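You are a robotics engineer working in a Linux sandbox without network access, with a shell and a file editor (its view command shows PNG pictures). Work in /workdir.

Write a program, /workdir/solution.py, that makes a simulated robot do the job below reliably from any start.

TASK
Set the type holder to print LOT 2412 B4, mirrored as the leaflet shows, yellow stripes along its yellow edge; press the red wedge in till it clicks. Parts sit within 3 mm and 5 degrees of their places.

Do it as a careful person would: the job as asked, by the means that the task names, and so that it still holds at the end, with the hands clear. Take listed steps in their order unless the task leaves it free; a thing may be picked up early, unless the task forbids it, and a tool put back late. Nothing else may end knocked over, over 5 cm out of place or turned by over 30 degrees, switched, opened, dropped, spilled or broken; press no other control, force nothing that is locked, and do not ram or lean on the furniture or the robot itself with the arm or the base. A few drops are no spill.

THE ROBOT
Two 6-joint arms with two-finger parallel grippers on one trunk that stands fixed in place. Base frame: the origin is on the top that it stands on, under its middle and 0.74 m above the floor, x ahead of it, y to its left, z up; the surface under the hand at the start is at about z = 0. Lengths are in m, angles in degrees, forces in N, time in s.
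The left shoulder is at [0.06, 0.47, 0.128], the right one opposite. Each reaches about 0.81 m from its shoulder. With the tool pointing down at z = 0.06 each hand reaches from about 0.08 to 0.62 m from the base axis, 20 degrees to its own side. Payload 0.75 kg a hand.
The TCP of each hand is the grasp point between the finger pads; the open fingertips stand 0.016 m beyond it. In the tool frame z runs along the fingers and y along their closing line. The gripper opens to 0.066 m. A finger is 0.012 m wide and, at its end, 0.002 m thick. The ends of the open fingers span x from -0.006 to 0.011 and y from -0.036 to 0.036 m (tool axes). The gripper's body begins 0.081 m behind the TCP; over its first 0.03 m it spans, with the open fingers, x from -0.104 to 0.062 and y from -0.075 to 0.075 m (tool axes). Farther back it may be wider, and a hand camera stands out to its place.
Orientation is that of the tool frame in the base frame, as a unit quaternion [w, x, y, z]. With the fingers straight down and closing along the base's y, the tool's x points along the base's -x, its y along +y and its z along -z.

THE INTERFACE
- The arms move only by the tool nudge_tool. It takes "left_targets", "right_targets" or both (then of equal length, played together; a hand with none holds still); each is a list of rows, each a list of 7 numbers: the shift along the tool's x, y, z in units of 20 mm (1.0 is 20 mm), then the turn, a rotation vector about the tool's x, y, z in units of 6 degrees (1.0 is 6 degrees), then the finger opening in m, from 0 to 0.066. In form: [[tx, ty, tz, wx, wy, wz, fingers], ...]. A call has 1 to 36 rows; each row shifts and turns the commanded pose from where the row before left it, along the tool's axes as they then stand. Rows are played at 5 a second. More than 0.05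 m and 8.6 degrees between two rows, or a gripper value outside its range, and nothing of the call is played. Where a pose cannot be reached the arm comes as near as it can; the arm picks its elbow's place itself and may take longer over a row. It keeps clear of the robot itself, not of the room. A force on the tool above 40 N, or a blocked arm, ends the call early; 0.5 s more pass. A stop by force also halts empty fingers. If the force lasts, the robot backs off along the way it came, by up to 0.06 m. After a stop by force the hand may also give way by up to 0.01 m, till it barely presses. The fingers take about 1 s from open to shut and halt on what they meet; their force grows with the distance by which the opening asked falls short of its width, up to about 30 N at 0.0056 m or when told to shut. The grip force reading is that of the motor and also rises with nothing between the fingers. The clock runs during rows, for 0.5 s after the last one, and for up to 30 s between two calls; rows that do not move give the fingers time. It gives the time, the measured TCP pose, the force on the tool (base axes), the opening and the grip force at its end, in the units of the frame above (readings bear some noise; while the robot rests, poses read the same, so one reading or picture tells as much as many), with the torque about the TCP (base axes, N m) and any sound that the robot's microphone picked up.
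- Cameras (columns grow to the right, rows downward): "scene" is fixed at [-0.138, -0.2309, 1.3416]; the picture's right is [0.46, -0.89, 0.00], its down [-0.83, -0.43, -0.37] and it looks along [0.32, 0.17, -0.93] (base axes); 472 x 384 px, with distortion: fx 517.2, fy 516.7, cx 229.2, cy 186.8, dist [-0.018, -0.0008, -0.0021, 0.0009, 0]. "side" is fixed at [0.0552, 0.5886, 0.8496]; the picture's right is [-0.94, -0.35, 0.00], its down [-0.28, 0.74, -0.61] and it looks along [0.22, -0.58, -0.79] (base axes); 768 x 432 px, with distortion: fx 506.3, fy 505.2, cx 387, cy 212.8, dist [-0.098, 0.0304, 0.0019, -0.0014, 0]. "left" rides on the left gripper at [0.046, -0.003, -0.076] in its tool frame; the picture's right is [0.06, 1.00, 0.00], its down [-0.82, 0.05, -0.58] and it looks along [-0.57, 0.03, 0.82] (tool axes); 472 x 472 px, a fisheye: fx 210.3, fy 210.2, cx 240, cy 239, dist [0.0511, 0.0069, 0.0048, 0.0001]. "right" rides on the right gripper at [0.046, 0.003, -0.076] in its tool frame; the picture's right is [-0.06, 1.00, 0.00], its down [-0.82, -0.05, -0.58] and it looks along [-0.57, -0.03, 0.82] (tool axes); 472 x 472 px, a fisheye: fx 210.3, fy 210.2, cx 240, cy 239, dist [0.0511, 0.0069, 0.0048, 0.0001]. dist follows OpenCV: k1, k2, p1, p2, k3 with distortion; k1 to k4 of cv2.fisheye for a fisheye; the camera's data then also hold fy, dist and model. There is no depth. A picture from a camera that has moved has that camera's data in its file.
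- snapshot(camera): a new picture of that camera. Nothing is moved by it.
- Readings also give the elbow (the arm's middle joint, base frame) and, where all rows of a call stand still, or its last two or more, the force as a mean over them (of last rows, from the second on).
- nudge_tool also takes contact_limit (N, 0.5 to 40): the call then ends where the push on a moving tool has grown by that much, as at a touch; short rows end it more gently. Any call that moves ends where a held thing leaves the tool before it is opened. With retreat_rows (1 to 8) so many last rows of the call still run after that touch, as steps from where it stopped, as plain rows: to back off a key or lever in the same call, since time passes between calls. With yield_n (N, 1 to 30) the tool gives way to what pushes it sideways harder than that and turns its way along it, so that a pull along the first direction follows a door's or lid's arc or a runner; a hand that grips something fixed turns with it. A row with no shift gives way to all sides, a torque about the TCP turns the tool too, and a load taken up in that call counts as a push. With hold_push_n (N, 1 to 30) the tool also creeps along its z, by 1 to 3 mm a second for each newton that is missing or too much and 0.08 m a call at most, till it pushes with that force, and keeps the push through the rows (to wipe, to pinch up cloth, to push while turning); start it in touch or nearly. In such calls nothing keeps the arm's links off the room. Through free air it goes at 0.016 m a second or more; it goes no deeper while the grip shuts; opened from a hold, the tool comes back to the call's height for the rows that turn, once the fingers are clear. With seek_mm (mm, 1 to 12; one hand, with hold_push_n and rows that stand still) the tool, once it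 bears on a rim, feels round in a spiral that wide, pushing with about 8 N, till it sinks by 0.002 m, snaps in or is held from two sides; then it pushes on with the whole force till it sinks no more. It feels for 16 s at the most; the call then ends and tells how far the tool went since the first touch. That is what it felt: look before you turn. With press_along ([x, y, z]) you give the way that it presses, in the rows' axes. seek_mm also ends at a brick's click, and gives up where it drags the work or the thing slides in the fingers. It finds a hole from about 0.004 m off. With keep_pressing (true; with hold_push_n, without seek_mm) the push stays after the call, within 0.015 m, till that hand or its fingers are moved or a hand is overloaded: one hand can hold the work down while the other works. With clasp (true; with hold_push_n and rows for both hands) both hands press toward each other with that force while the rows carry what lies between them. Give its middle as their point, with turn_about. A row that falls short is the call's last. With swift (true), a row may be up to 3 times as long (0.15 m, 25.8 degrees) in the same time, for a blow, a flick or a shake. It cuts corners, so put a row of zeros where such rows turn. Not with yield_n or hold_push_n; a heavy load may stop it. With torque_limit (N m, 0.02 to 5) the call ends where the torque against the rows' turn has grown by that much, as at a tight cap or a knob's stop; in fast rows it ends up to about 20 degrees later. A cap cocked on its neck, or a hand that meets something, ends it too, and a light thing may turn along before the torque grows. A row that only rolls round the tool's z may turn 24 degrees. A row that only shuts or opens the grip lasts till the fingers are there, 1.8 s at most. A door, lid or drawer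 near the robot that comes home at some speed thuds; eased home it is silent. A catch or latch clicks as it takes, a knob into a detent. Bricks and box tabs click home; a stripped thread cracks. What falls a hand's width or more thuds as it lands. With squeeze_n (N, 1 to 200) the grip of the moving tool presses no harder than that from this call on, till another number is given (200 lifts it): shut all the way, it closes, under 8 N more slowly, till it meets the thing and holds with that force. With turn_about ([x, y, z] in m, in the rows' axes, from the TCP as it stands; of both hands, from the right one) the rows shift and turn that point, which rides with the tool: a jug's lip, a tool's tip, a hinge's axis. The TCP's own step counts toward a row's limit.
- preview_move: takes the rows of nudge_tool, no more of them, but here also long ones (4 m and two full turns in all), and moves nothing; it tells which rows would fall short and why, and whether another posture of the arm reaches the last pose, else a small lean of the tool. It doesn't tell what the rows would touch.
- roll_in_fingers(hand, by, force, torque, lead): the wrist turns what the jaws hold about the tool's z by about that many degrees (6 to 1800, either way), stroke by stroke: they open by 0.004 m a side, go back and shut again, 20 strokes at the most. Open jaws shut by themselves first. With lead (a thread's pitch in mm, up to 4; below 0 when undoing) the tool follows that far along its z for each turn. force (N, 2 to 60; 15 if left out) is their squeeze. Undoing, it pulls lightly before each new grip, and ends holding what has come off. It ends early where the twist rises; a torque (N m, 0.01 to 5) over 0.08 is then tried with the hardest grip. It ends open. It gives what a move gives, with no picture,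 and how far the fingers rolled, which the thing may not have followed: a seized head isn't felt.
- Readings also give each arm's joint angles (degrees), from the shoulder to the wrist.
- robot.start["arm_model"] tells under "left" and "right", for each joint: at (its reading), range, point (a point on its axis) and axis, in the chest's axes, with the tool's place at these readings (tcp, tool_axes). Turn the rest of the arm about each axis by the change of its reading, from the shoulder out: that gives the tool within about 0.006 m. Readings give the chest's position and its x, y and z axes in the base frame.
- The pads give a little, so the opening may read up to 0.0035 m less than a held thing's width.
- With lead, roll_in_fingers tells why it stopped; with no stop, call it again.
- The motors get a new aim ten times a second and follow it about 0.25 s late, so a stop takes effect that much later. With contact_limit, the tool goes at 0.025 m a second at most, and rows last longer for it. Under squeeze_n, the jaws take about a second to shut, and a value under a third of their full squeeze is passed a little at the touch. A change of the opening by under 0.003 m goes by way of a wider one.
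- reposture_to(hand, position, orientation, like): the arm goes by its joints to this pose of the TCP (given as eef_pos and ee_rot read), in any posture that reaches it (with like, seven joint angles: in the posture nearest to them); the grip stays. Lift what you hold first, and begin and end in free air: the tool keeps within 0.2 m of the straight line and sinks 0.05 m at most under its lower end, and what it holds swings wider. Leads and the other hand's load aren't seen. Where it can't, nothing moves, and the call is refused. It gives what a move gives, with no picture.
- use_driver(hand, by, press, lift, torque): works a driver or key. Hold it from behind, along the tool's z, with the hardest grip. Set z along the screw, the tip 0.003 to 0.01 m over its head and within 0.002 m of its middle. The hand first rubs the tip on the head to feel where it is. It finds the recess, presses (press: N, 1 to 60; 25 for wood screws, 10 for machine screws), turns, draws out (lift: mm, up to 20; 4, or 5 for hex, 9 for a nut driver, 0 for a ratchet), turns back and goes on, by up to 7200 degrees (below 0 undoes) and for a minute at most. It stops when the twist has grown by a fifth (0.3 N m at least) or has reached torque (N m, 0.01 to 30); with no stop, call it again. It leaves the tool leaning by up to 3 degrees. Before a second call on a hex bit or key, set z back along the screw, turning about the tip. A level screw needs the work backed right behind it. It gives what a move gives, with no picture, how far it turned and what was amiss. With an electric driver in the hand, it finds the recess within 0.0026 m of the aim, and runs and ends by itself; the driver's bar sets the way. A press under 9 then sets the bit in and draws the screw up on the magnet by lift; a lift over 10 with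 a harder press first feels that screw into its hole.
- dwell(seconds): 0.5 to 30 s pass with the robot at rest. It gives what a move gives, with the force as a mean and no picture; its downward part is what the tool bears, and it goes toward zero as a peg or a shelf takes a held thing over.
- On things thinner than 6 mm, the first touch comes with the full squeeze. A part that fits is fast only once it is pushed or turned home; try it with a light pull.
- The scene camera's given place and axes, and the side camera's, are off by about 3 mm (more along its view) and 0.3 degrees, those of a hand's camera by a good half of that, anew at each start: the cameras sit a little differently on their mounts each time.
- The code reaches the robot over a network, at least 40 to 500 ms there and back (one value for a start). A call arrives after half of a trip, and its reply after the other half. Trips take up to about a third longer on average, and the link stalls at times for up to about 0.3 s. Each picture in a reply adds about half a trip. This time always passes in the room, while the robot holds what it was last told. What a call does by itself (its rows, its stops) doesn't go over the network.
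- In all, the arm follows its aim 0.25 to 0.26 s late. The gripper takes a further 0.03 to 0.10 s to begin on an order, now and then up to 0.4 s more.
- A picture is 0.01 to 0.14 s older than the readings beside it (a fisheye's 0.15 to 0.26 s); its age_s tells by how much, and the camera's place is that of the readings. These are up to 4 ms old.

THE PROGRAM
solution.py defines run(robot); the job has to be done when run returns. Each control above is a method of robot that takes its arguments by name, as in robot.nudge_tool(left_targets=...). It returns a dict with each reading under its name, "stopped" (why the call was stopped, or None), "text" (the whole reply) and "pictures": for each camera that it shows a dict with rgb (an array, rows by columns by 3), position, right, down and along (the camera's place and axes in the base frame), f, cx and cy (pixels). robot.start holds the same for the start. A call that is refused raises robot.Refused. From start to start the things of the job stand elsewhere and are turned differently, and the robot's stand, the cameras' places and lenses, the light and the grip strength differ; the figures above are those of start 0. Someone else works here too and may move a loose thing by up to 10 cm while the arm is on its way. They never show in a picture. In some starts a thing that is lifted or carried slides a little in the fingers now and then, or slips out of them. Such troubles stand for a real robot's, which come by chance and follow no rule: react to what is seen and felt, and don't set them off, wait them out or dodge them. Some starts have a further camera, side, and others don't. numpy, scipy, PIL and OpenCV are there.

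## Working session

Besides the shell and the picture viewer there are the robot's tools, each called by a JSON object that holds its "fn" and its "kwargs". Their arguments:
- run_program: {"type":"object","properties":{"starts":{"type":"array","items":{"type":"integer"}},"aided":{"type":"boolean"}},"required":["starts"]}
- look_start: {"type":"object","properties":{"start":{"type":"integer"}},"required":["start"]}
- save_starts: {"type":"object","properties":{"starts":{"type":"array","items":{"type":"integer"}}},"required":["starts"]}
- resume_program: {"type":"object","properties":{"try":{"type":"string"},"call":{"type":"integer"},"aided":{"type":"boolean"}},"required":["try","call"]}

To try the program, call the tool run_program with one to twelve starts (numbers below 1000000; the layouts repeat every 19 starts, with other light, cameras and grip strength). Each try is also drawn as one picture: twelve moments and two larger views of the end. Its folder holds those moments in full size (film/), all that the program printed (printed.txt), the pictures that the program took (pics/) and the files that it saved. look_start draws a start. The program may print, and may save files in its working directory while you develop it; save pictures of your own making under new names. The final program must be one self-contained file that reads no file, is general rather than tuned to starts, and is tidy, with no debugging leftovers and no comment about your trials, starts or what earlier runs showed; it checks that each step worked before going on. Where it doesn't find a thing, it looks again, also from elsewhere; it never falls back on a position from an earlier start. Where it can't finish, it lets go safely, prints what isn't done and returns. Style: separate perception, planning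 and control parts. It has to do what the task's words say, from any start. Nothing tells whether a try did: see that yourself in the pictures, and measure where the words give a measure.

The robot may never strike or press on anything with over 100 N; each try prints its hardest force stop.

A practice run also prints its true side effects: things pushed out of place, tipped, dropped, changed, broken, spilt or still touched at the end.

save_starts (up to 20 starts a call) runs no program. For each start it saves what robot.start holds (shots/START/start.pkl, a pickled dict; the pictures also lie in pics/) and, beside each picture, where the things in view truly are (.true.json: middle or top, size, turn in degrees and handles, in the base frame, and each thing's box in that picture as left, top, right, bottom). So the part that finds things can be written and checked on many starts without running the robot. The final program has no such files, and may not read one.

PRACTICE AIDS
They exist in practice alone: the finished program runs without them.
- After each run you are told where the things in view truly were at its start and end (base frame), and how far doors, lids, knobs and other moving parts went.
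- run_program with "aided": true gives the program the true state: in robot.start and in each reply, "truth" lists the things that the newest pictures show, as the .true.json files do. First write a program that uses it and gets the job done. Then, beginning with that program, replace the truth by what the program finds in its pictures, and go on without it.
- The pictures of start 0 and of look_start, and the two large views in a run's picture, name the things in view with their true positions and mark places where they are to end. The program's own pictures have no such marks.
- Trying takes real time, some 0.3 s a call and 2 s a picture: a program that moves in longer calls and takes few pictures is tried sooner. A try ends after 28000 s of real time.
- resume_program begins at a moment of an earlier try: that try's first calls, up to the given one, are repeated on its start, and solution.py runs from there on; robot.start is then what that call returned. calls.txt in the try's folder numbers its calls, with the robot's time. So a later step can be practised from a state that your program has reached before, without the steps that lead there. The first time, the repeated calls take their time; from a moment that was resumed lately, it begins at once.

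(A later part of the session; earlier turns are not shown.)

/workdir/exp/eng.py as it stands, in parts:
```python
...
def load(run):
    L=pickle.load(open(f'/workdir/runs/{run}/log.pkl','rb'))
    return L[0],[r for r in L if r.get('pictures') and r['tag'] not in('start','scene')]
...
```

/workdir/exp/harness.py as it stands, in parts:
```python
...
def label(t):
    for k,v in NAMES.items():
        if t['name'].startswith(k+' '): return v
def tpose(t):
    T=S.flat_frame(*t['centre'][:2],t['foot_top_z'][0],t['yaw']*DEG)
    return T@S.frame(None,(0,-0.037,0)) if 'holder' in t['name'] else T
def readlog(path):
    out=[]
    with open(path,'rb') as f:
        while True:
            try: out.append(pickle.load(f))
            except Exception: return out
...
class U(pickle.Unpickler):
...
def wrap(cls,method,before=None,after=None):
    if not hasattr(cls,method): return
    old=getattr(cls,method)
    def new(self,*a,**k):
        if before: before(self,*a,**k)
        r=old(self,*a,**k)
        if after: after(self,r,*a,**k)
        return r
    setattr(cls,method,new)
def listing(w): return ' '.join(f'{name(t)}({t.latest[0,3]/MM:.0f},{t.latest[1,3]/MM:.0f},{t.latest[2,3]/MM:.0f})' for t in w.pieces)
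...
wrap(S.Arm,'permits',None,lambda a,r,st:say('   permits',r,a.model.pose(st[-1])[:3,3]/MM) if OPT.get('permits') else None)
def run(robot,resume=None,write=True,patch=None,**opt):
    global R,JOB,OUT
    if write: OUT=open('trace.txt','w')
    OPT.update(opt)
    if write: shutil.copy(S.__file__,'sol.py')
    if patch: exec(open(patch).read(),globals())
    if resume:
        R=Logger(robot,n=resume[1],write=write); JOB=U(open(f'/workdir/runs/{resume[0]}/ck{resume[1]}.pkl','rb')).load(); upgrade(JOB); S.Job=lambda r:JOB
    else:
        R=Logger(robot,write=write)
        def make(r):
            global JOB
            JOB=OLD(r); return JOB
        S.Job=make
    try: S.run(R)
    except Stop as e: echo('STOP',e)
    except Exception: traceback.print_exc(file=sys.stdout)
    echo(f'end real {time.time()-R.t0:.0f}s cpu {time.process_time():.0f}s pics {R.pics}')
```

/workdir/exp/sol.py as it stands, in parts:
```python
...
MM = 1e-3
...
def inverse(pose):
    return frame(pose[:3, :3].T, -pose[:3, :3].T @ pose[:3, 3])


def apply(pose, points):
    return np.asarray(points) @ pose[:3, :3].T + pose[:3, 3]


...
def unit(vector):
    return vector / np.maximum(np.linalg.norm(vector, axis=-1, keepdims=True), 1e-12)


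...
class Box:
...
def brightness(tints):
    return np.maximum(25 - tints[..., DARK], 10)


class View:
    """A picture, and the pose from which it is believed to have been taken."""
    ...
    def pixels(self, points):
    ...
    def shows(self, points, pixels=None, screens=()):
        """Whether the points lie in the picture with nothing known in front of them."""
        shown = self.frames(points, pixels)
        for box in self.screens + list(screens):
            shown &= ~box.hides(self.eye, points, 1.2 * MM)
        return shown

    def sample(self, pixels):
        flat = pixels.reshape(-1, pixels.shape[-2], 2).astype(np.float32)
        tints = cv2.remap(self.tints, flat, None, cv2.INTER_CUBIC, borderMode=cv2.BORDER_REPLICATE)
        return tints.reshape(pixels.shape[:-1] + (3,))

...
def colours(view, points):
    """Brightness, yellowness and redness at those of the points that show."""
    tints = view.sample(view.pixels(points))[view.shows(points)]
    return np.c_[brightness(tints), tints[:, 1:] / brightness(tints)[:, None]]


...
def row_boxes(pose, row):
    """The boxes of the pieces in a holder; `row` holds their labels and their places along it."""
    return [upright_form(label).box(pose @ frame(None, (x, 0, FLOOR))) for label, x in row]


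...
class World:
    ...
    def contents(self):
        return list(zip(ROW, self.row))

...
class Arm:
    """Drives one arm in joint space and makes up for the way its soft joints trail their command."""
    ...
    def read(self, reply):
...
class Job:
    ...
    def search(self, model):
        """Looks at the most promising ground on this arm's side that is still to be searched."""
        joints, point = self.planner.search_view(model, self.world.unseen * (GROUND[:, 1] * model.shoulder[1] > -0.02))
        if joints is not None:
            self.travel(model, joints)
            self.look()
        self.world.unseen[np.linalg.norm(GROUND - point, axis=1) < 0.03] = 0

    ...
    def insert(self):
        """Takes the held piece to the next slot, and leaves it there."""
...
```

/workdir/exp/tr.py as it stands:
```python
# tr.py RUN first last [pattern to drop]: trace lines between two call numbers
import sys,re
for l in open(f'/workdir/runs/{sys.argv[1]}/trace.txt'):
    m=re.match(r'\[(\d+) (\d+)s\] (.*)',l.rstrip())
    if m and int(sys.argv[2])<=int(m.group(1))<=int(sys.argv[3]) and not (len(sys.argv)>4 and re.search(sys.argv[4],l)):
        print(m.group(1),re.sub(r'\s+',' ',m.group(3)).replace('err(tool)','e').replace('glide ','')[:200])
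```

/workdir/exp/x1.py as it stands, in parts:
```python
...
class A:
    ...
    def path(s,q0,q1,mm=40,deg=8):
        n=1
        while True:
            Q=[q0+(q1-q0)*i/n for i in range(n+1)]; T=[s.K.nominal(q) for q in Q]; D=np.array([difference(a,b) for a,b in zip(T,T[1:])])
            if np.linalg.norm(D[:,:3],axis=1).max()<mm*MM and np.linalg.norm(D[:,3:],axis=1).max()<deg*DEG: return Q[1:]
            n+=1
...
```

```bash
cd /workdir && python3 exp/tr.py 019_start63 140 190; python3 - <<'EOF'
import sys; sys.path.insert(0,'/workdir/exp')
import harness as H
L=H.readlog('/workdir/runs/019_start63/log.pkl')
for i,e in enumerate(L):
    if i>=160 and e[2].get('truth'):
        print(i,e[0],[(H.label(t),t['centre'],t['yaw'],t['tilt']) for t in e[2]['truth'] if H.label(t) in('space','T') and t['centre'][1]<.2])
EOF
```

```text
140 look#38 look_a l [271 -86 77] d=0.5/0.19 2,3,4,2 H[280.2 -50.5 0.0 -103.6] load seat[-2.8 -0.2 25.5] p24 inH[43.7 -0.3 52.9 0.3] err[0.2 0.8 0.8] tilt 1/1
140  row ++ [-0.1 -0.6]
141  insert z=68.4 e [0.1 -0.8 -0.1 0.4 0.0 -0.1] F [-2.5 2.7 0.7] w 27.0
142  insert z=60.4 e [1.3 -0.2 -1.2 -0.0 0.4 0.5] F [0.9 -1.9 1.4] w 27.0
143  insert z=53.4 e [-1.4 -0.7 -0.3 0.0 -0.2 -0.1] F [0.1 -1.3 1.7] w 27.0
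144 look#39 look_a l [272 -87 53] d=0.5/0.19 2,4 H[280.2 -50.4 0.0 -103.6] load seat[-2.6 -0.1 25.0] p24 inH[45.0 0.6 29.3 0.1] err[0.6 0.5 1.3] tilt 0/0
144  row ++ [-0.1 -0.6]
145  enter_channel z=47.4 e [0.3 0.3 1.4 -0.3 -0.2 -0.3] F [-0.1 0.9 1.0] w 27.0
146  lower z=40.9 e [0.3 -0.1 0.9 0.1 -0.1 -0.3] F [0.8 -1.6 1.6] w 27.0
147  enter_channel z=38.7 e [0.6 -0.4 -0.2 -0.2 0.3 -0.3] F [0.0 -0.8 3.3] w 27.0
148  lower z=38.7 e [-1.0 0.2 -1.9 -0.0 -0.0 -0.1] F [-2.1 4.8 0.5] w 27.0
149  lower z=37.4 e [0.4 0.3 -2.1 -0.0 0.0 -0.0] F [-3.7 7.6 1.0] w 27.0
150 look#40 look_a l [270 -92 39] d=0.5/0.18 4 H[280.0 -50.4 0.0 -103.7] load seat[-3.0 0.0 26.2] p24 inH[51.0 0.2 14.0 -0.1] err[0.3 0.8 0.0] tilt 0/0
150  row ++ [-0.1 -0.6]
151  fingers 37 -> 36.9
152  rise z=85.0 e [-0.8 0.5 4.1 -0.3 -0.4 0.2] F [0.0 0.3 -1.6] w 36.9
153 look#41 check_ l [269 -92 81] d=0.5/0.17 2,3,4 H[280.2 -50.5 0.0 -103.6]
153  row +++ [-0.5 -0.0 -0.0]
153 == advance 3 [-0.5 -0.0 -0.0] real 333s cpu 64s
153 pick space [119.3 115.1 0.4 139.5] left lean 12 swing 0 open 42 cost 1.1 -> slot
155  approach z=49.8 e [-1.6 0.2 0.8 0.1 -0.2 0.0] F [0.4 -1.3 1.5] w 41.8
156 look#42 as_pla l [126 109 49] d=0.7/0.18 space H[280.5 -50.5 0.0 -103.6]
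157  pick z=39.7 e [1.7 1.5 -0.0 -0.0 0.0 0.2] F [0.6 0.7 1.4] w 41.8
158  pick z=31.7 e [1.0 0.7 1.5 -0.3 0.4 0.1] F [-0.1 1.0 1.0] w 41.8
159  pick z=25.7 e [-0.5 -0.4 -0.4 -0.1 0.2 0.1] F [-0.7 1.1 2.4] w 41.8
160 look#43 as_pla l [126 109 26] d=0.7/0.17 space
161  fingers 0 -> 27.0
161 forget space [119.4 114.9 0.0 139.2]
162  rise z=85.0 e [1.1 0.1 -0.5 0.0 -0.0 0.2] F [0.4 1.5 -3.1] w 27.0
164 look#44 look_a l [274 -77 83] d=0.5/0.17 4,2 H[280.1 -50.5 0.0 -103.6] load seat[3.9 -0.1 25.8] p11 inH[36.5 0.7 58.6 -0.3] err[0.1 0.5 -0.3] tilt 1/0
164  row +++ [-0.5 -0.0 -0.0]
165  insert z=68.7 e [-1.5 -0.1 -1.1 0.1 0.2 -0.2] F [0.2 -0.6 2.1] w 27.0
166  insert z=60.7 e [-1.9 1.5 3.1 -0.2 -0.8 -0.1] F [-1.2 4.5 -0.1] w 27.0
167  insert z=53.7 e [1.5 -1.6 -0.2 0.3 0.4 0.0] F [0.3 -1.4 0.6] w 27.0
168 look#45 look_a l [275 -77 54] d=0.4/0.17 4,2 H[280.0 -50.5 0.0 -103.7] load seat[3.5 0.0 27.1] p11 inH[35.5 1.8 27.8 0.0] err[0.4 0.8 -1.1] tilt 1/1
168  row +++ [-0.5 -0.5 -0.0]
169  enter_channel z=49.6 e [-3.2 0.5 1.0 -0.3 -0.6 -0.2] F [-0.2 1.7 1.0] w 27.0
170  lower z=43.1 e [0.7 0.0 -1.4 0.1 0.0 0.0] F [-0.4 -0.6 1.5] w 27.0
171  lower z=41.6 e [0.7 0.1 -0.5 0.0 -0.0 0.0] F [-1.1 -0.2 1.7] w 27.0
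172  enter_channel z=40.9 e [1.1 0.2 -0.5 0.1 0.2 0.3] F [1.2 -2.8 -1.2] w 27.0
173  lower z=40.9 e [-1.0 -0.5 -0.4 0.1 0.4 0.4] F [-2.9 7.0 -0.4] w 27.0
174 look#46 look_a l [273 -79 41] d=0.4/0.16 4,2 H[280.0 -50.5 0.0 -103.7] load seat[3.8 0.1 26.9] p11 inH[37.7 0.3 15.4 -0.4] err[0.5 -0.2 -1.5] tilt 0/1
174  row +++ [-0.5 -0.0 -0.0]
175  fingers 37 -> 36.9
176  rise z=85.0 e [-1.1 0.1 4.3 -0.1 -0.5 0.2] F [0.2 0.4 -2.3] w 36.9
177 look#47 check_ l [273 -78 81] d=0.4/0.16 4,2 H[279.9 -50.7 0.0 -103.7]
177  row +++X [-0.5 -0.5 -0.0 -0.3]
179 look#48 view l [282 -102 113] d=0.5/0.17 2,4 H[280.0 -50.4 0.0 -103.7]
179  row +++X [-0.0 -0.0 -0.0 -0.3]
182 look#49 view r [286 -135 93] d=0.5/0.19 H[279.7 -50.3 0.0 -103.4]
182  row ++++ [-0.5 -0.5 -0.0 -0.3]
182 == advance 4 [-0.5 -0.5 -0.0 -0.3] real 405s cpu 74s
182 PRINT STOP upto
182 PRINT end real 405s cpu 74s pics 49
160 snapshot [('T', [0.27, -0.097, 0.025], -103.0, 0), ('space', [0.121, 0.117, 0.009], 140.0, 0)]
161 nudge_tool [('T', [0.27, -0.097, 0.025], -103.0, 0), ('space', [0.12, 0.116, 0.009], 140.0, 0)]
162 nudge_tool [('T', [0.27, -0.097, 0.025], -103.0, 0), ('space', [0.12, 0.117, 0.069], 139.0, 0)]
163 nudge_tool [('T', [0.27, -0.097, 0.025], -103.0, 0), ('space', [0.274, -0.084, 0.067], -104.0, 0)]
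164 snapshot [('T', [0.27, -0.097, 0.025], -103.0, 0), ('space', [0.274, -0.084, 0.068], -104.0, 0)]
165 nudge_tool [('T', [0.27, -0.097, 0.025], -103.0, 0), ('space', [0.275, -0.08, 0.054], -103.0, 1)]
166 nudge_tool [('T', [0.27, -0.097, 0.025], -103.0, 0), ('space', [0.273, -0.079, 0.041], -103.0, 1)]
167 nudge_tool [('T', [0.27, -0.097, 0.025], -103.0, 0), ('space', [0.275, -0.083, 0.038], -103.0, 1)]
168 snapshot [('T', [0.27, -0.097, 0.025], -103.0, 0), ('space', [0.275, -0.083, 0.038], -103.0, 1)]
169 nudge_tool [('T', [0.27, -0.097, 0.025], -103.0, 0), ('space', [0.274, -0.078, 0.033], -103.0, 2)]
170 nudge_tool [('T', [0.27, -0.097, 0.025], -103.0, 0), ('space', [0.274, -0.082, 0.029], -103.0, 1)]
171 nudge_tool [('T', [0.27, -0.097, 0.025], -103.0, 0), ('space', [0.274, -0.082, 0.027], -103.0, 1)]
172 nudge_tool [('T', [0.27, -0.097, 0.025], -103.0, 0), ('space', [0.274, -0.082, 0.026], -103.0, 1)]
173 nudge_tool [('T', [0.27, -0.097, 0.025], -104.0, 0), ('space', [0.274, -0.085, 0.026], -104.0, 1)]
174 snapshot [('T', [0.27, -0.097, 0.025], -104.0, 0), ('space', [0.274, -0.085, 0.026], -104.0, 1)]
175 nudge_tool [('T', [0.27, -0.098, 0.025], -103.0, 0), ('space', [0.276, -0.073, 0.019], 46.0, 90)]
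176 nudge_tool [('T', [0.27, -0.098, 0.025], -103.0, 0), ('space', [0.276, -0.073, 0.019], 46.0, 90)]
177 snapshot [('T', [0.27, -0.098, 0.025], -103.0, 0), ('space', [0.276, -0.073, 0.019], 46.0, 90)]
178 nudge_tool [('T', [0.27, -0.098, 0.025], -103.0, 0), ('space', [0.276, -0.073, 0.019], 46.0, 90)]
179 snapshot [('T', [0.27, -0.098, 0.025], -103.0, 0), ('space', [0.276, -0.073, 0.019], 46.0, 90)]
180 nudge_tool [('T', [0.27, -0.098, 0.025], -103.0, 0), ('space', [0.276, -0.073, 0.019], 46.0, 90)]
181 nudge_tool [('T', [0.27, -0.098, 0.025], -103.0, 0), ('space', [0.276, -0.073, 0.019], 46.0, 90)]
182 snapshot [('T', [0.27, -0.098, 0.025], -103.0, 0), ('space', [0.276, -0.073, 0.019], 46.0, 90)]
```

```bash
cd /workdir && cat > exp/rel.py <<'EOF'
# rel.py RUNPREFIX: true height of the held piece over its rest vs Fz, in the calls before each release
import sys,glob,pickle; sys.path.insert(0,'/workdir/exp')
import numpy as np, collections
import harness as H
def it(path):
    with open(path,'rb') as f:
        while True:
            try: yield pickle.load(f)
            except Exception: return
tab=collections.defaultdict(list); rel=[]
for pat in sys.argv[1:]:
  for run in sorted(glob.glob(f'/workdir/runs/{pat}*')):
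    prev=None
    for i,e in enumerate(it(run+'/log.pkl')):
        if e[0]!='nudge_tool': continue
        hand=list(e[1])[0].split('_')[0]; r=e[2]; op=list(e[1].values())[0][-1][6]
        p=np.array(r[hand+'_eef_pos']); F=np.array(r[hand+'_ft_force'])
        ts=[t for t in r.get('truth',[]) if H.label(t) and np.linalg.norm(np.array(t['centre'])-p)<.05]
        cur=None
        if op==0 and ts and .02<r[hand+'_width']<.03:
            t=min(ts,key=lambda t:np.linalg.norm((np.array(t['centre'])-p)[:2]))
            hs=[h for h in r['truth'] if 'holder' in h['name']]
            if hs:
                q=H.S.apply(H.S.inverse(H.tpose(hs[0])),t['centre'])*1e3
                ts=[(H.S.apply(H.S.inverse(H.tpose(hs[0])),t['centre'])*1e3,t) for t in r['truth'] if H.label(t)]
                ts=[(q,t) for q,t in ts if abs(q[1])<5 and abs(q[0])<95 and q[2]<45]
                if ts and abs(q[1])<5:
                    q,t=min(ts,key=lambda a:a[0][0])
                    if H.label(t)!='wedge' and p[2]<.06:
                        h=round(t['foot_top_z'][0]*1e3-14); cur=(h,F,H.label(t),run[-2:],i); tab[h].append(F[2])
        if op>0 and prev: rel.append(prev)
        prev=cur
for h in sorted(tab):
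    if h<9: print(h,len(tab[h]),np.percentile(tab[h],[0,10,50,90,100]).round(1))
print('release heights',sorted(collections.Counter(r[0] for r in rel).items()))
print('spaces',[(r[0],round(float(np.hypot(*r[1][:2]))),round(float(r[1][2]))) for r in rel if r[2]=='space'])
print('lateral',np.percentile([np.hypot(*r[1][:2]) for r in rel],[10,50,90,100]))
EOF
python3 exp/rel.py 017
```

```text
-1 17 [-0.8 0.8 5.1 12.6 22.9]
0 222 [-1.8 -0.4 1.8 20.2 32.6]
1 109 [-1.7 -1.0 0.6 2.9 13.5]
2 73 [-2.8 -0.7 0.8 2.1 3.1]
3 60 [-2.0 -0.6 0.9 1.5 3.3]
4 48 [-1.8 -0.5 1.2 2.0 2.4]
5 32 [-1.8 0.2 1.0 5.6 6.7]
6 54 [-0.6 0.1 2.6 7.7 12.3]
7 27 [-0.9 -0.7 0.7 2.0 6.9]
8 25 [-1.1 -0.9 0.4 1.6 2.0]
release heights [(-1, 1), (0, 76), (1, 38), (2, 12), (3, 3), (16, 1), (19, 1)]
spaces [(0, 6, 0), (1, 7, 0), (0, 9, -1), (0, 9, 1), (3, 17, 3), (19, 18, 6), (0, 8, 15), (1, 3, -1), (0, 6, 0), (2, 7, 0), (1, 6, 0), (3, 8, 0), (1, 7, -1), (0, 5, 0), (1, 7, 1), (2, 7, 0), (2, 3, -1), (1, 9, -1), (1, 4, 0), (0, 5, 8), (3, 6, -1), (1, 7, 0), (16, 6, 12), (0, 7, 0), (1, 9, 2)]
lateral [2.4 6.2 9.1 18.5]
```

```bash
cd /workdir && cat > exp/chk.py <<'EOF'
# collects (view, holder pose, row, truth strays) of the looks at each checkpoint -> exp/chk.pkl
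import sys,glob,pickle,re; sys.path.insert(0,'/workdir/exp')
import numpy as np, harness as H
S=H.S
def it(path):
    with open(path,'rb') as f:
        while True:
            try: yield pickle.load(f)
            except Exception: return
out=[]
for pat in sys.argv[1:]:
  for run in sorted(glob.glob(f'/workdir/runs/{pat}*')):
    cks={int(re.search(r'ck(\d+)',f).group(1)):f for f in glob.glob(run+'/ck*.pkl')}
    last=None
    for i,e in enumerate(it(run+'/log.pkl')):
        if e[0]=='snapshot': last=(e[2]['pictures'][e[1]['camera']],e[2].get('truth',[]),i)
        if i in cks and last and last[2]==i:
            job=H.U(open(cks[i],'rb')).load(); w=job.world; v=w.views[-1]
            if w.holder is not None and w.holder.view is v:
                hs=[h for h in last[1] if 'holder' in h['name']]
                inside=[(H.label(t),(S.apply(S.inverse(H.tpose(hs[0])),t['centre'])*1e3).round(),t['tilt']) for t in last[1] if H.label(t)] if hs else []
                inside=[a for a in inside if abs(a[1][0])<103 and abs(a[1][1])<26]
                out.append(dict(name=f'{run.split("/")[-1]}:{i}',picture=last[0],pose=v.pose,fingers=v.fingers,holder=w.holder.latest,row=w.contents(),inside=inside))
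pickle.dump(out,open('/workdir/exp/chk.pkl','wb')); print(len(out))
EOF
python3 exp/chk.py 017 019 015 014 2>&1 | tail -3; cat > exp/t20.py <<'EOF'
import sys,pickle; sys.path.insert(0,'/workdir/exp')
from sol import *
D=pickle.load(open('/workdir/exp/chk.pkl','rb')); T=[]
for d in D:
    v=View(d['picture'],d['pose']); v.fingers=d['fingers']; pose=d['holder']
    g=np.stack(np.meshgrid(np.arange(-88,89),np.arange(-10,11,2),[14]),-1)[:,:,0]*MM
    pts=apply(pose,g); px=v.pixels(pts); t=v.sample(px); ray=unit(v.eye-pts)
    sh=v.shows(pts,px,[Box(b.pose,b.half+2*MM) for b in row_boxes(pose,d['row'])])&(ray[...,2]>.7)
    rim=colours(v,apply(pose,np.array([(x,y,22) for x in range(-98,99,7) for y in (18,22)])*MM)); 
    if len(rim)<5 or sh.sum()<30: continue
    ref=np.percentile(rim,60,0); L=brightness(t)/ref[0]; Yw=t[...,1]/brightness(t)-ref[1]; Rd=t[...,2]/brightness(t)-ref[2]
    col=sh.sum(0)>=6
    if col.sum()<6: continue
    f=lambda A,q: np.array([np.percentile(A[sh[:,k],k],q) for k in np.nonzero(col)[0]])
    run=lambda a,fn,fn2: fn2([fn(a[k:k+5]) for k in range(len(a)-4)])
    bad=len(d['inside'])!=len(d['row']) or any(a[2]>10 for a in d['inside'])
    T.append((bad,run(f(L,35),max,min),run(f(Yw,65),min,max),run(f(Rd,65),min,max),run(f(L,65),min,max),d['name'],col.sum(),ref))
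A=np.array([t[1:5] for t in T if not t[0]]); print(len(A)); print(np.percentile(A,[0,1,5,50,95,99,100],0).round(2))
for t in T:
    if t[0] or t[1]<.62 or t[2]>.1: print(t[0],np.round(t[1:5],2),t[5],t[6],t[7].round(2))
EOF
python3 exp/t20.py
```

```text
  File "/workdir/exp/chk.py", line 18, in <module>
    job=H.U(open(cks[i],'rb')).load(); w=job.world; v=w.views[-1]
AttributeError: 'Arm' object has no attribute 'new'Traceback (most recent call last):
  File "/workdir/exp/t20.py", line 3, in <module>
    D=pickle.load(open('/workdir/exp/chk.pkl','rb')); T=[]
                  ~~~~^^^^^^^^^^^^^^^^^^^^^^^^^^^^^
FileNotFoundError: [Errno 2] No such file or directory: '/workdir/exp/chk.pkl'
```

```bash
cd /workdir && python3 exp/chk.py 017 019 2>&1 | tail -3; python3 exp/t20.py
```

```text
  File "/workdir/exp/chk.py", line 18, in <module>
    job=H.U(open(cks[i],'rb')).load(); w=job.world; v=w.views[-1]
AttributeError: 'Arm' object has no attribute 'new'Traceback (most recent call last):
  File "/workdir/exp/t20.py", line 3, in <module>
    D=pickle.load(open('/workdir/exp/chk.pkl','rb')); T=[]
                  ~~~~^^^^^^^^^^^^^^^^^^^^^^^^^^^^^
FileNotFoundError: [Errno 2] No such file or directory: '/workdir/exp/chk.pkl'
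```

```bash
cd /workdir && python3 - <<'EOF'
s=open('exp/harness.py').read()
s=s.replace("    setattr(cls,method,new)","    new.__name__=method; setattr(cls,method,new)")
s=s.replace("def run(robot,resume","S.Arm.new=S.Arm.permits\ndef run(robot,resume")
open('exp/harness.py','w').write(s)
EOF
python3 exp/chk.py 017 019 2>&1 | tail -3; python3 exp/t20.py
```

```text
157
130
[[ 0.44 -0.02 -0.04  0.68]
 [ 0.55 -0.02 -0.01  0.71]
 [ 0.62 -0.01 -0.01  0.74]
 [ 0.97 -0.    0.    1.13]
 [ 1.1   0.03  0.03  1.35]
 [ 1.45  0.04  0.05  1.56]
 [ 1.64  0.08  0.05  1.71]]
False [ 0.61 -0.01 -0.01  0.72] 017_start41:253 47 [ 2.3334e+02 -1.3000e-01 -1.2000e-01]
True [ 1.08 -0.01  0.    1.29] 017_start42:266 84 [ 1.4087e+02  5.0000e-02 -0.0000e+00]
True [ 0.95 -0.01  0.    1.21] 017_start42:291 96 [ 1.7764e+02  5.0000e-02 -0.0000e+00]
True [ 1.03 -0.01 -0.    1.25] 017_start42:332 79 [2.2302e+02 5.0000e-02 0.0000e+00]
True [ 0.78 -0.01  0.    0.84] 017_start42:444 62 [ 1.4046e+02  7.0000e-02 -0.0000e+00]
True [0.64 0.03 0.01 0.98] 017_start42:556 79 [ 1.609e+02  5.000e-02 -0.000e+00]
True [ 1.01 -0.01 -0.    1.18] 017_start42:617 46 [ 1.3877e+02  5.0000e-02 -0.0000e+00]
True [ 1.06 -0.   -0.    1.16] 017_start42:646 24 [1.8915e+02 4.0000e-02 0.0000e+00]
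True [0.89 0.48 0.1  1.53] 017_start42:722 36 [1.4853e+02 6.0000e-02 0.0000e+00]
False [ 0.58  0.01 -0.    0.75] 017_start43:281 36 [ 1.973e+02 -7.000e-02 -7.000e-02]
False [ 0.57 -0.01 -0.01  0.73] 017_start47:336 57 [ 2.007e+02 -1.000e-01 -6.000e-02]
False [ 0.55 -0.02 -0.01  0.71] 017_start47:393 41 [ 2.1917e+02 -1.0000e-01 -7.0000e-02]
False [ 0.55 -0.01 -0.01  0.71] 017_start47:420 35 [ 2.4389e+02 -1.0000e-01 -7.0000e-02]
False [ 0.61 -0.02 -0.01  0.68] 017_start47:448 18 [ 2.3191e+02 -1.0000e-01 -7.0000e-02]
True [0.68 0.   0.02 1.13] 017_start53:361 45 [ 1.8591e+02 -6.0000e-02 -6.0000e-02]
True [1.06 0.29 0.12 1.28] 017_start53:411 30 [ 1.8061e+02 -6.0000e-02 -7.0000e-02]
True [ 1.26 -0.01 -0.    1.42] 017_start53:436 25 [ 1.437e+02 -6.000e-02 -7.000e-02]
True [ 0.97 -0.01 -0.01  1.01] 017_start53:462 7 [ 1.8514e+02 -6.0000e-02 -8.0000e-02]
False [0.44 0.08 0.04 0.92] 019_start63:78 141 [ 1.4985e+02 -8.0000e-02 -6.0000e-02]
True [1.03 0.73 0.26 1.11] 019_start63:182 68 [ 1.8774e+02 -9.0000e-02 -6.0000e-02]
```

```bash
cd /workdir && cat > exp/t20.py <<'EOF'
import sys,pickle; sys.path.insert(0,'/workdir/exp')
from sol import *
np.set_printoptions(suppress=True,precision=2)
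D=pickle.load(open('/workdir/exp/chk.pkl','rb'))
def score(d,row):
    v=View(d['picture'],d['pose']); v.fingers=d['fingers']; pose=d['holder']
    g=np.stack(np.meshgrid(np.arange(-88,89),np.arange(-10,11,2),[14]),-1)[:,:,0]*MM
    pts=apply(pose,g); px=v.pixels(pts); t=v.sample(px); ray=unit(v.eye-pts)
    sh=v.shows(pts,px,[Box(b.pose,b.half+2*MM) for b in row_boxes(pose,row)])&(ray[...,2]>.7)
    col=sh.sum(0)>=6
    if col.sum()<6: return
    x0=g[0,col,0].max()/MM
    rim=colours(v,apply(pose,np.array([(x,y,22) for x in np.arange(-98,x0+12,3) for y in (19,22)])*MM)); 
    if len(rim)<5: return
    ref=np.percentile(rim,50,0); L=brightness(t)/ref[0]; Yw=t[...,1]/brightness(t)-ref[1]; Rd=t[...,2]/brightness(t)-ref[2]
    f=lambda A,q: np.array([np.percentile(A[sh[:,k],k],q) for k in np.nonzero(col)[0]])
    run=lambda a,fn,fn2: fn2([fn(a[k:k+5]) for k in range(len(a)-4)])
    return run(f(L,30),np.mean,min),run(f(Yw+Rd,60),np.mean,max)
neg=[];pos={}
for d in D:
    bad=len(d['inside'])!=len(d['row']) or any(a[2]>10 for a in d['inside'])
    if not bad:
        s=score(d,d['row'])
        if s: neg.append(s); (s[0]<.56) and print('neg',d['name'],np.array(s))
    if d['row'] and (not bad or d['name'] in('017_start42:266','017_start53:361','019_start63:182')):
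        s=score(d,d['row'][:-1])
        if s and bad: print('stray',d['name'],np.array(s),d['inside'][-2:])
        elif s: pos.setdefault('space' if d['row'][-1][0]=='space' else 'type',[]).append(s); (s[0]>.6 and s[1]<.25) and print('weak',d['name'],d['row'][-1],np.array(s))
for k,A in dict(neg=neg,**pos).items(): print(k,len(A)); print(np.percentile(A,[0,1,5,50,95,99,100],0).T)
EOF
python3 exp/t20.py
```

```text
neg 017_start38:79 [0.46 0.  ]
weak 017_start38:173 ('T', np.float64(0.050807786211347725)) [0.65 0.12]
weak 017_start38:225 ('2', np.float64(0.024636244168650352)) [0.6  0.12]
weak 017_start38:295 ('2', np.float64(-0.023000000000000013)) [0.63 0.16]
stray 017_start42:266 [1.08 0.97] [('T', array([45., -1., 25.]), 0), ('space', array([31., -1., 23.]), 0)]
weak 017_start43:92 ('O', np.float64(0.06672628274340087)) [0.67 0.12]
weak 017_start43:137 ('T', np.float64(0.04967217148462355)) [0.67 0.11]
weak 017_start43:184 ('2', np.float64(0.024120444682506625)) [0.78 0.14]
weak 017_start43:207 ('4', np.float64(0.008165484354231256)) [0.79 0.11]
weak 017_start43:257 ('2', np.float64(-0.023500000000000014)) [0.71 0.15]
weak 017_start43:329 ('4', np.float64(-0.06591284724616059)) [0.8  0.15]
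weak 017_start44:200 ('2', np.float64(0.025027827336024176)) [0.69 0.15]
weak 017_start44:227 ('4', np.float64(0.008658004065951947)) [0.65 0.15]
weak 017_start44:280 ('2', np.float64(-0.023678609630556884)) [0.76 0.12]
weak 017_start44:359 ('4', np.float64(-0.06513354859568335)) [0.7  0.13]
weak 017_start47:88 ('L', np.float64(0.08274006487411)) [0.8  0.16]
weak 017_start47:150 ('O', np.float64(0.0646277449542716)) [0.87 0.15]
weak 017_start47:179 ('T', np.float64(0.05003484835541207)) [0.72 0.16]
weak 017_start47:259 ('2', np.float64(0.024266771005490517)) [0.71 0.17]
weak 017_start47:306 ('4', np.float64(0.00801426907755351)) [0.7  0.17]
weak 017_start47:336 ('1', np.float64(-0.009848485016011294)) [0.74 0.16]
weak 017_start47:393 ('2', np.float64(-0.02623124697032711)) [0.92 0.17]
weak 017_start47:448 ('B', np.float64(-0.04900000000000002)) [0.82 0.17]
weak 017_start48:269 ('2', np.float64(-0.022500000000000013)) [0.62 0.08]
weak 017_start49:185 ('2', np.float64(0.024499999999999987)) [0.62 0.16]
weak 017_start49:212 ('4', np.float64(0.008499999999999987)) [0.62 0.16]
weak 017_start49:263 ('2', np.float64(-0.02337442538866647)) [0.76 0.14]
weak 017_start49:335 ('4', np.float64(-0.06550000000000003)) [0.7  0.14]
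weak 017_start50:182 ('2', np.float64(0.024999999999999988)) [0.62 0.13]
weak 017_start50:261 ('4', np.float64(0.008999999999999987)) [ 0.89 -0.  ]
weak 017_start50:309 ('2', np.float64(-0.024874948113871517)) [0.63 0.13]
weak 017_start52:245 ('T', np.float64(0.050764969715193856)) [0.64 0.17]
weak 017_start52:297 ('2', np.float64(0.0251418068270662)) [0.66 0.15]
weak 017_start52:325 ('4', np.float64(0.008499999999999987)) [0.62 0.16]
weak 017_start52:384 ('2', np.float64(-0.02324551371039938)) [0.75 0.14]
weak 017_start53:191 ('2', np.float64(0.02492115733574321)) [0.61 0.16]
weak 017_start53:237 ('1', np.float64(-0.007000000000000013)) [0.65 0.16]
weak 017_start53:261 ('2', np.float64(-0.023975908906246526)) [0.66 0.14]
stray 017_start53:361 [0.68 0.03] [('1', array([-7., -1., 25.]), 0), ('2', array([25., -1., 25.]), 0)]
weak 017_start54:176 ('2', np.float64(0.024441549302917143)) [0.65 0.1 ]
weak 017_start54:200 ('4', np.float64(0.008499999999999987)) [0.64 0.12]
neg 019_start63:78 [0.43 0.13]
stray 019_start63:182 [1.02 1.03] [('T', array([51., -1., 25.]), 0), ('space', array([25., -0., 19.]), 90)]
neg 130
[[ 0.43  0.49  0.72  0.96  1.06  1.08  1.09]
 [-0.02 -0.02 -0.01  0.    0.06  0.09  0.13]]
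type 107
[[ 0.2   0.24  0.29  0.54  0.79  0.89  0.92]
 [-0.    0.04  0.08  0.15  0.17  0.24  0.42]]
space 22
[[0.51 0.53 0.58 0.88 1.02 1.05 1.06]
 [0.42 0.43 0.51 1.   1.03 1.05 1.05]]
```

```bash
cd /workdir && cat > exp/t20.py <<'EOF'
import sys,pickle; sys.path.insert(0,'/workdir/exp')
from sol import *
np.set_printoptions(suppress=True,precision=2)
D=pickle.load(open('/workdir/exp/chk.pkl','rb')); IM=[]
def score(d,row,show=False):
    v=View(d['picture'],d['pose']); v.fingers=d['fingers']; pose=d['holder']
    g=np.stack(np.meshgrid(np.arange(-86,87),np.arange(-12,13),[18]),-1)[:,:,0]*MM
    pts=apply(pose,g); px=v.pixels(pts); t=v.sample(px); ray=unit(v.eye-pts)
    sh=v.shows(pts,px,[Box(b.pose,b.half+3*MM) for b in row_boxes(pose,row)])&(ray[...,2]>.7)
    sh=cv2.erode(np.uint8(sh),np.ones((3,5)),borderType=cv2.BORDER_CONSTANT,borderValue=0)>0
    if sh.sum()<100: return
    ch=np.linalg.norm(np.roll(t,1,1)-np.roll(t,-2,1),axis=-1)/np.median(brightness(t)[sh])*sh
    if show: IM.append(np.vstack([np.clip(brightness(t),0,255),np.clip(ch*500,0,255)+40*~sh]))
    return np.sort(ch.ravel())[[-15,-30,-60]]
neg=[];pos={}
for d in D:
    bad=len(d['inside'])!=len(d['row']) or any(a[2]>10 for a in d['inside'])
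    if not bad:
        s=score(d,d['row'])
        if s is not None:
            neg.append(s)
            if s[1]>.13: print('neg',d['name'],s); score(d,d['row'],1)
    if d['row'] and (not bad or d['name'] in('017_start42:266','017_start53:361','019_start63:182')):
        s=score(d,d['row'][:-1])
        if s is not None and bad: print('stray',d['name'],s); score(d,d['row'][:-1],1)
        elif s is not None:
            pos.setdefault('space' if d['row'][-1][0]=='space' else 'type',[]).append(s)
            if s[1]<.25: print('weak',d['name'],d['row'][-1],s); score(d,d['row'][:-1],1)
for k,A in dict(neg=neg,**pos).items(): print(k,len(A)); print(np.percentile(A,[0,1,5,50,95,99,100],0).T)
while len(IM)%3: IM.append(IM[0]*0)
cv2.imwrite('/workdir/v/a.png',cv2.resize(np.vstack([np.hstack(IM[i:i+3]) for i in range(0,len(IM),3)]),None,fx=2.5,fy=2.5).clip(0,255).astype(np.uint8))
EOF
python3 exp/t20.py
```

```text
neg 017_start38:79 [0.6  0.42 0.05]
weak 017_start41:278 ('space', np.float64(-0.03699721031572429)) [0.2  0.06 0.03]
neg 017_start42:214 [0.52 0.39 0.21]
stray 017_start42:266 [0.67 0.63 0.47]
neg 017_start43:44 [0.44 0.41 0.32]
neg 017_start43:233 [0.3  0.28 0.24]
neg 017_start43:304 [0.31 0.27 0.23]
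neg 017_start53:93 [0.46 0.25 0.07]
stray 017_start53:361 [0.38 0.3  0.14]
neg 017_start54:252 [0.21 0.18 0.12]
neg 019_start63:78 [0.5  0.45 0.33]
stray 019_start63:182 [0.64 0.6  0.48]
neg 127
[[0.01 0.02 0.02 0.05 0.27 0.52 0.6 ]
 [0.01 0.01 0.02 0.04 0.23 0.42 0.45]
 [0.   0.01 0.02 0.03 0.08 0.3  0.33]]
type 108
[[0.42 0.45 0.5  0.73 1.07 1.25 1.37]
 [0.28 0.37 0.42 0.63 1.01 1.16 1.29]
 [0.12 0.13 0.32 0.51 0.74 0.98 1.14]]
space 22
[[0.2  0.23 0.32 0.64 0.8  0.89 0.91]
 [0.06 0.11 0.31 0.6  0.73 0.78 0.79]
 [0.03 0.06 0.17 0.47 0.64 0.69 0.7 ]]
```

View /workdir/v/a.png

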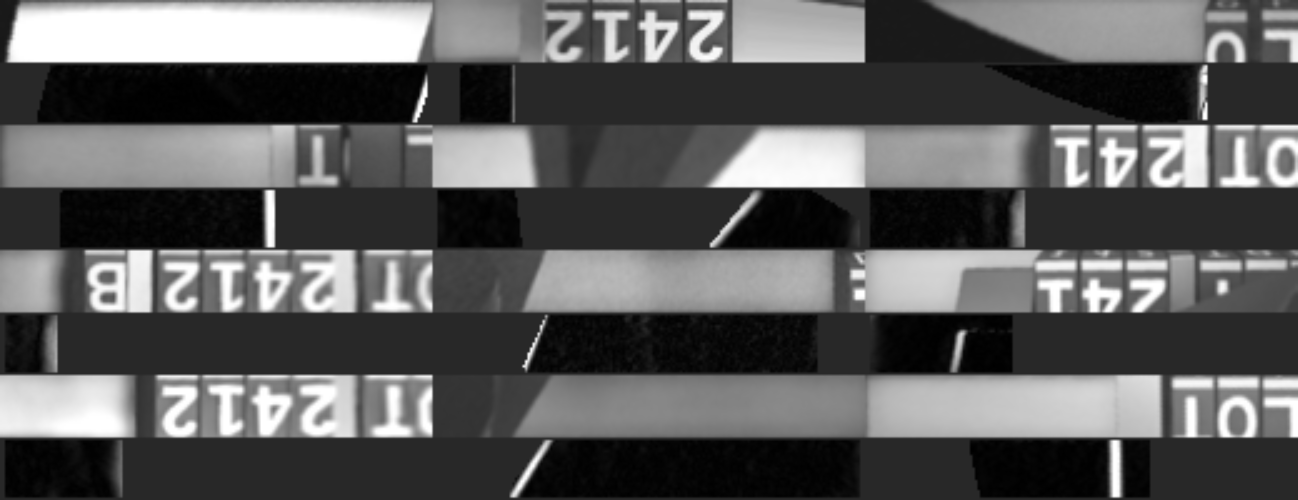

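```bash
cd /workdir && sed -n 1,75p src/f_map.py
```

```text
# ---------------------------------------------------------------- perception: map and calibration

LEVEL = [0, 1, 2, 5]


@dataclass(eq=False)
class Thing:
    """Something that rests level. `pose` is the mean of all pictures, `latest` what the newest one says."""
    form: Form
    pose: np.ndarray
    anchor: np.ndarray
    doubt: np.ndarray
    latest: np.ndarray
    reading: np.ndarray = None
    faced: bool = False
    clarity: float = 0.0
    view: View = None
    misses: int = 0

    @classmethod
    def at(cls, sighting, level, leeway):
        """A thing as first sighted, whose foot is within about `leeway` of a level."""
        pose = flat_frame(*sighting.pose[:2, 3], level, heading(sighting.pose[:3, 0]))
        return cls(sighting.form, pose, pose, np.array([0.1, 0.1, leeway, 1]), pose)

    def note(self, sighting, view):
        """Counts a sighting in. Near pictures weigh far more in the reading of the glyph."""
        self.view, self.misses, self.clarity = view, 0, max(self.clarity, sighting.merit / sighting.distance)
        self.faced |= sighting.faced
        if sighting.reading is not None:
            weighted = sighting.reading * (0.2 / sighting.distance) ** 4
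            self.reading = weighted if self.reading is None else self.reading + weighted

    @property
    def label(self):
        if self.form.kind != "type":
            return self.form.kind
        return None if self.reading is None else GLYPHS[self.reading.argmax()]

    @property
    def box(self):
        return self.form.box(self.latest)


@dataclass(eq=False)
class Look:
    """A hand camera's picture in the calibration. `slip` is what the arm's model leaves unexplained."""
    model: Kinematics
    joints: np.ndarray
    slip: np.ndarray = field(default_factory=lambda: np.zeros(6))
    ties: list = field(default_factory=list)

    def camera(self):
        return stepped(self.model.camera(self.joints)[0], self.slip)


class Calibration:
    """Finds the arms' errors and the things' places that best agree with all pictures."""

    SLIP = spread(0.4, 0.12)

    def __init__(self, models):
        self.looks = []
        self.index = {model: np.arange(18) + 18 * k for k, model in enumerate(models)}
        self.models = models
        self.covariance = np.diag(np.tile(Kinematics.ERROR_SPREAD, len(models)) ** 2)

    def doubt(self, look):
        """Deviation of the camera's height and of its tilt, as the model tells them."""
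        camera, slope = look.model.camera(look.joints)
        slope, index = np.kron(np.eye(2), camera[:3, :3]) @ slope, self.index[look.model]
        variance = np.diag(slope @ self.covariance[np.ix_(index, index)] @ slope.T + self.SLIP)
        return np.sqrt(variance[2]), np.sqrt(variance[3:5].mean())
```

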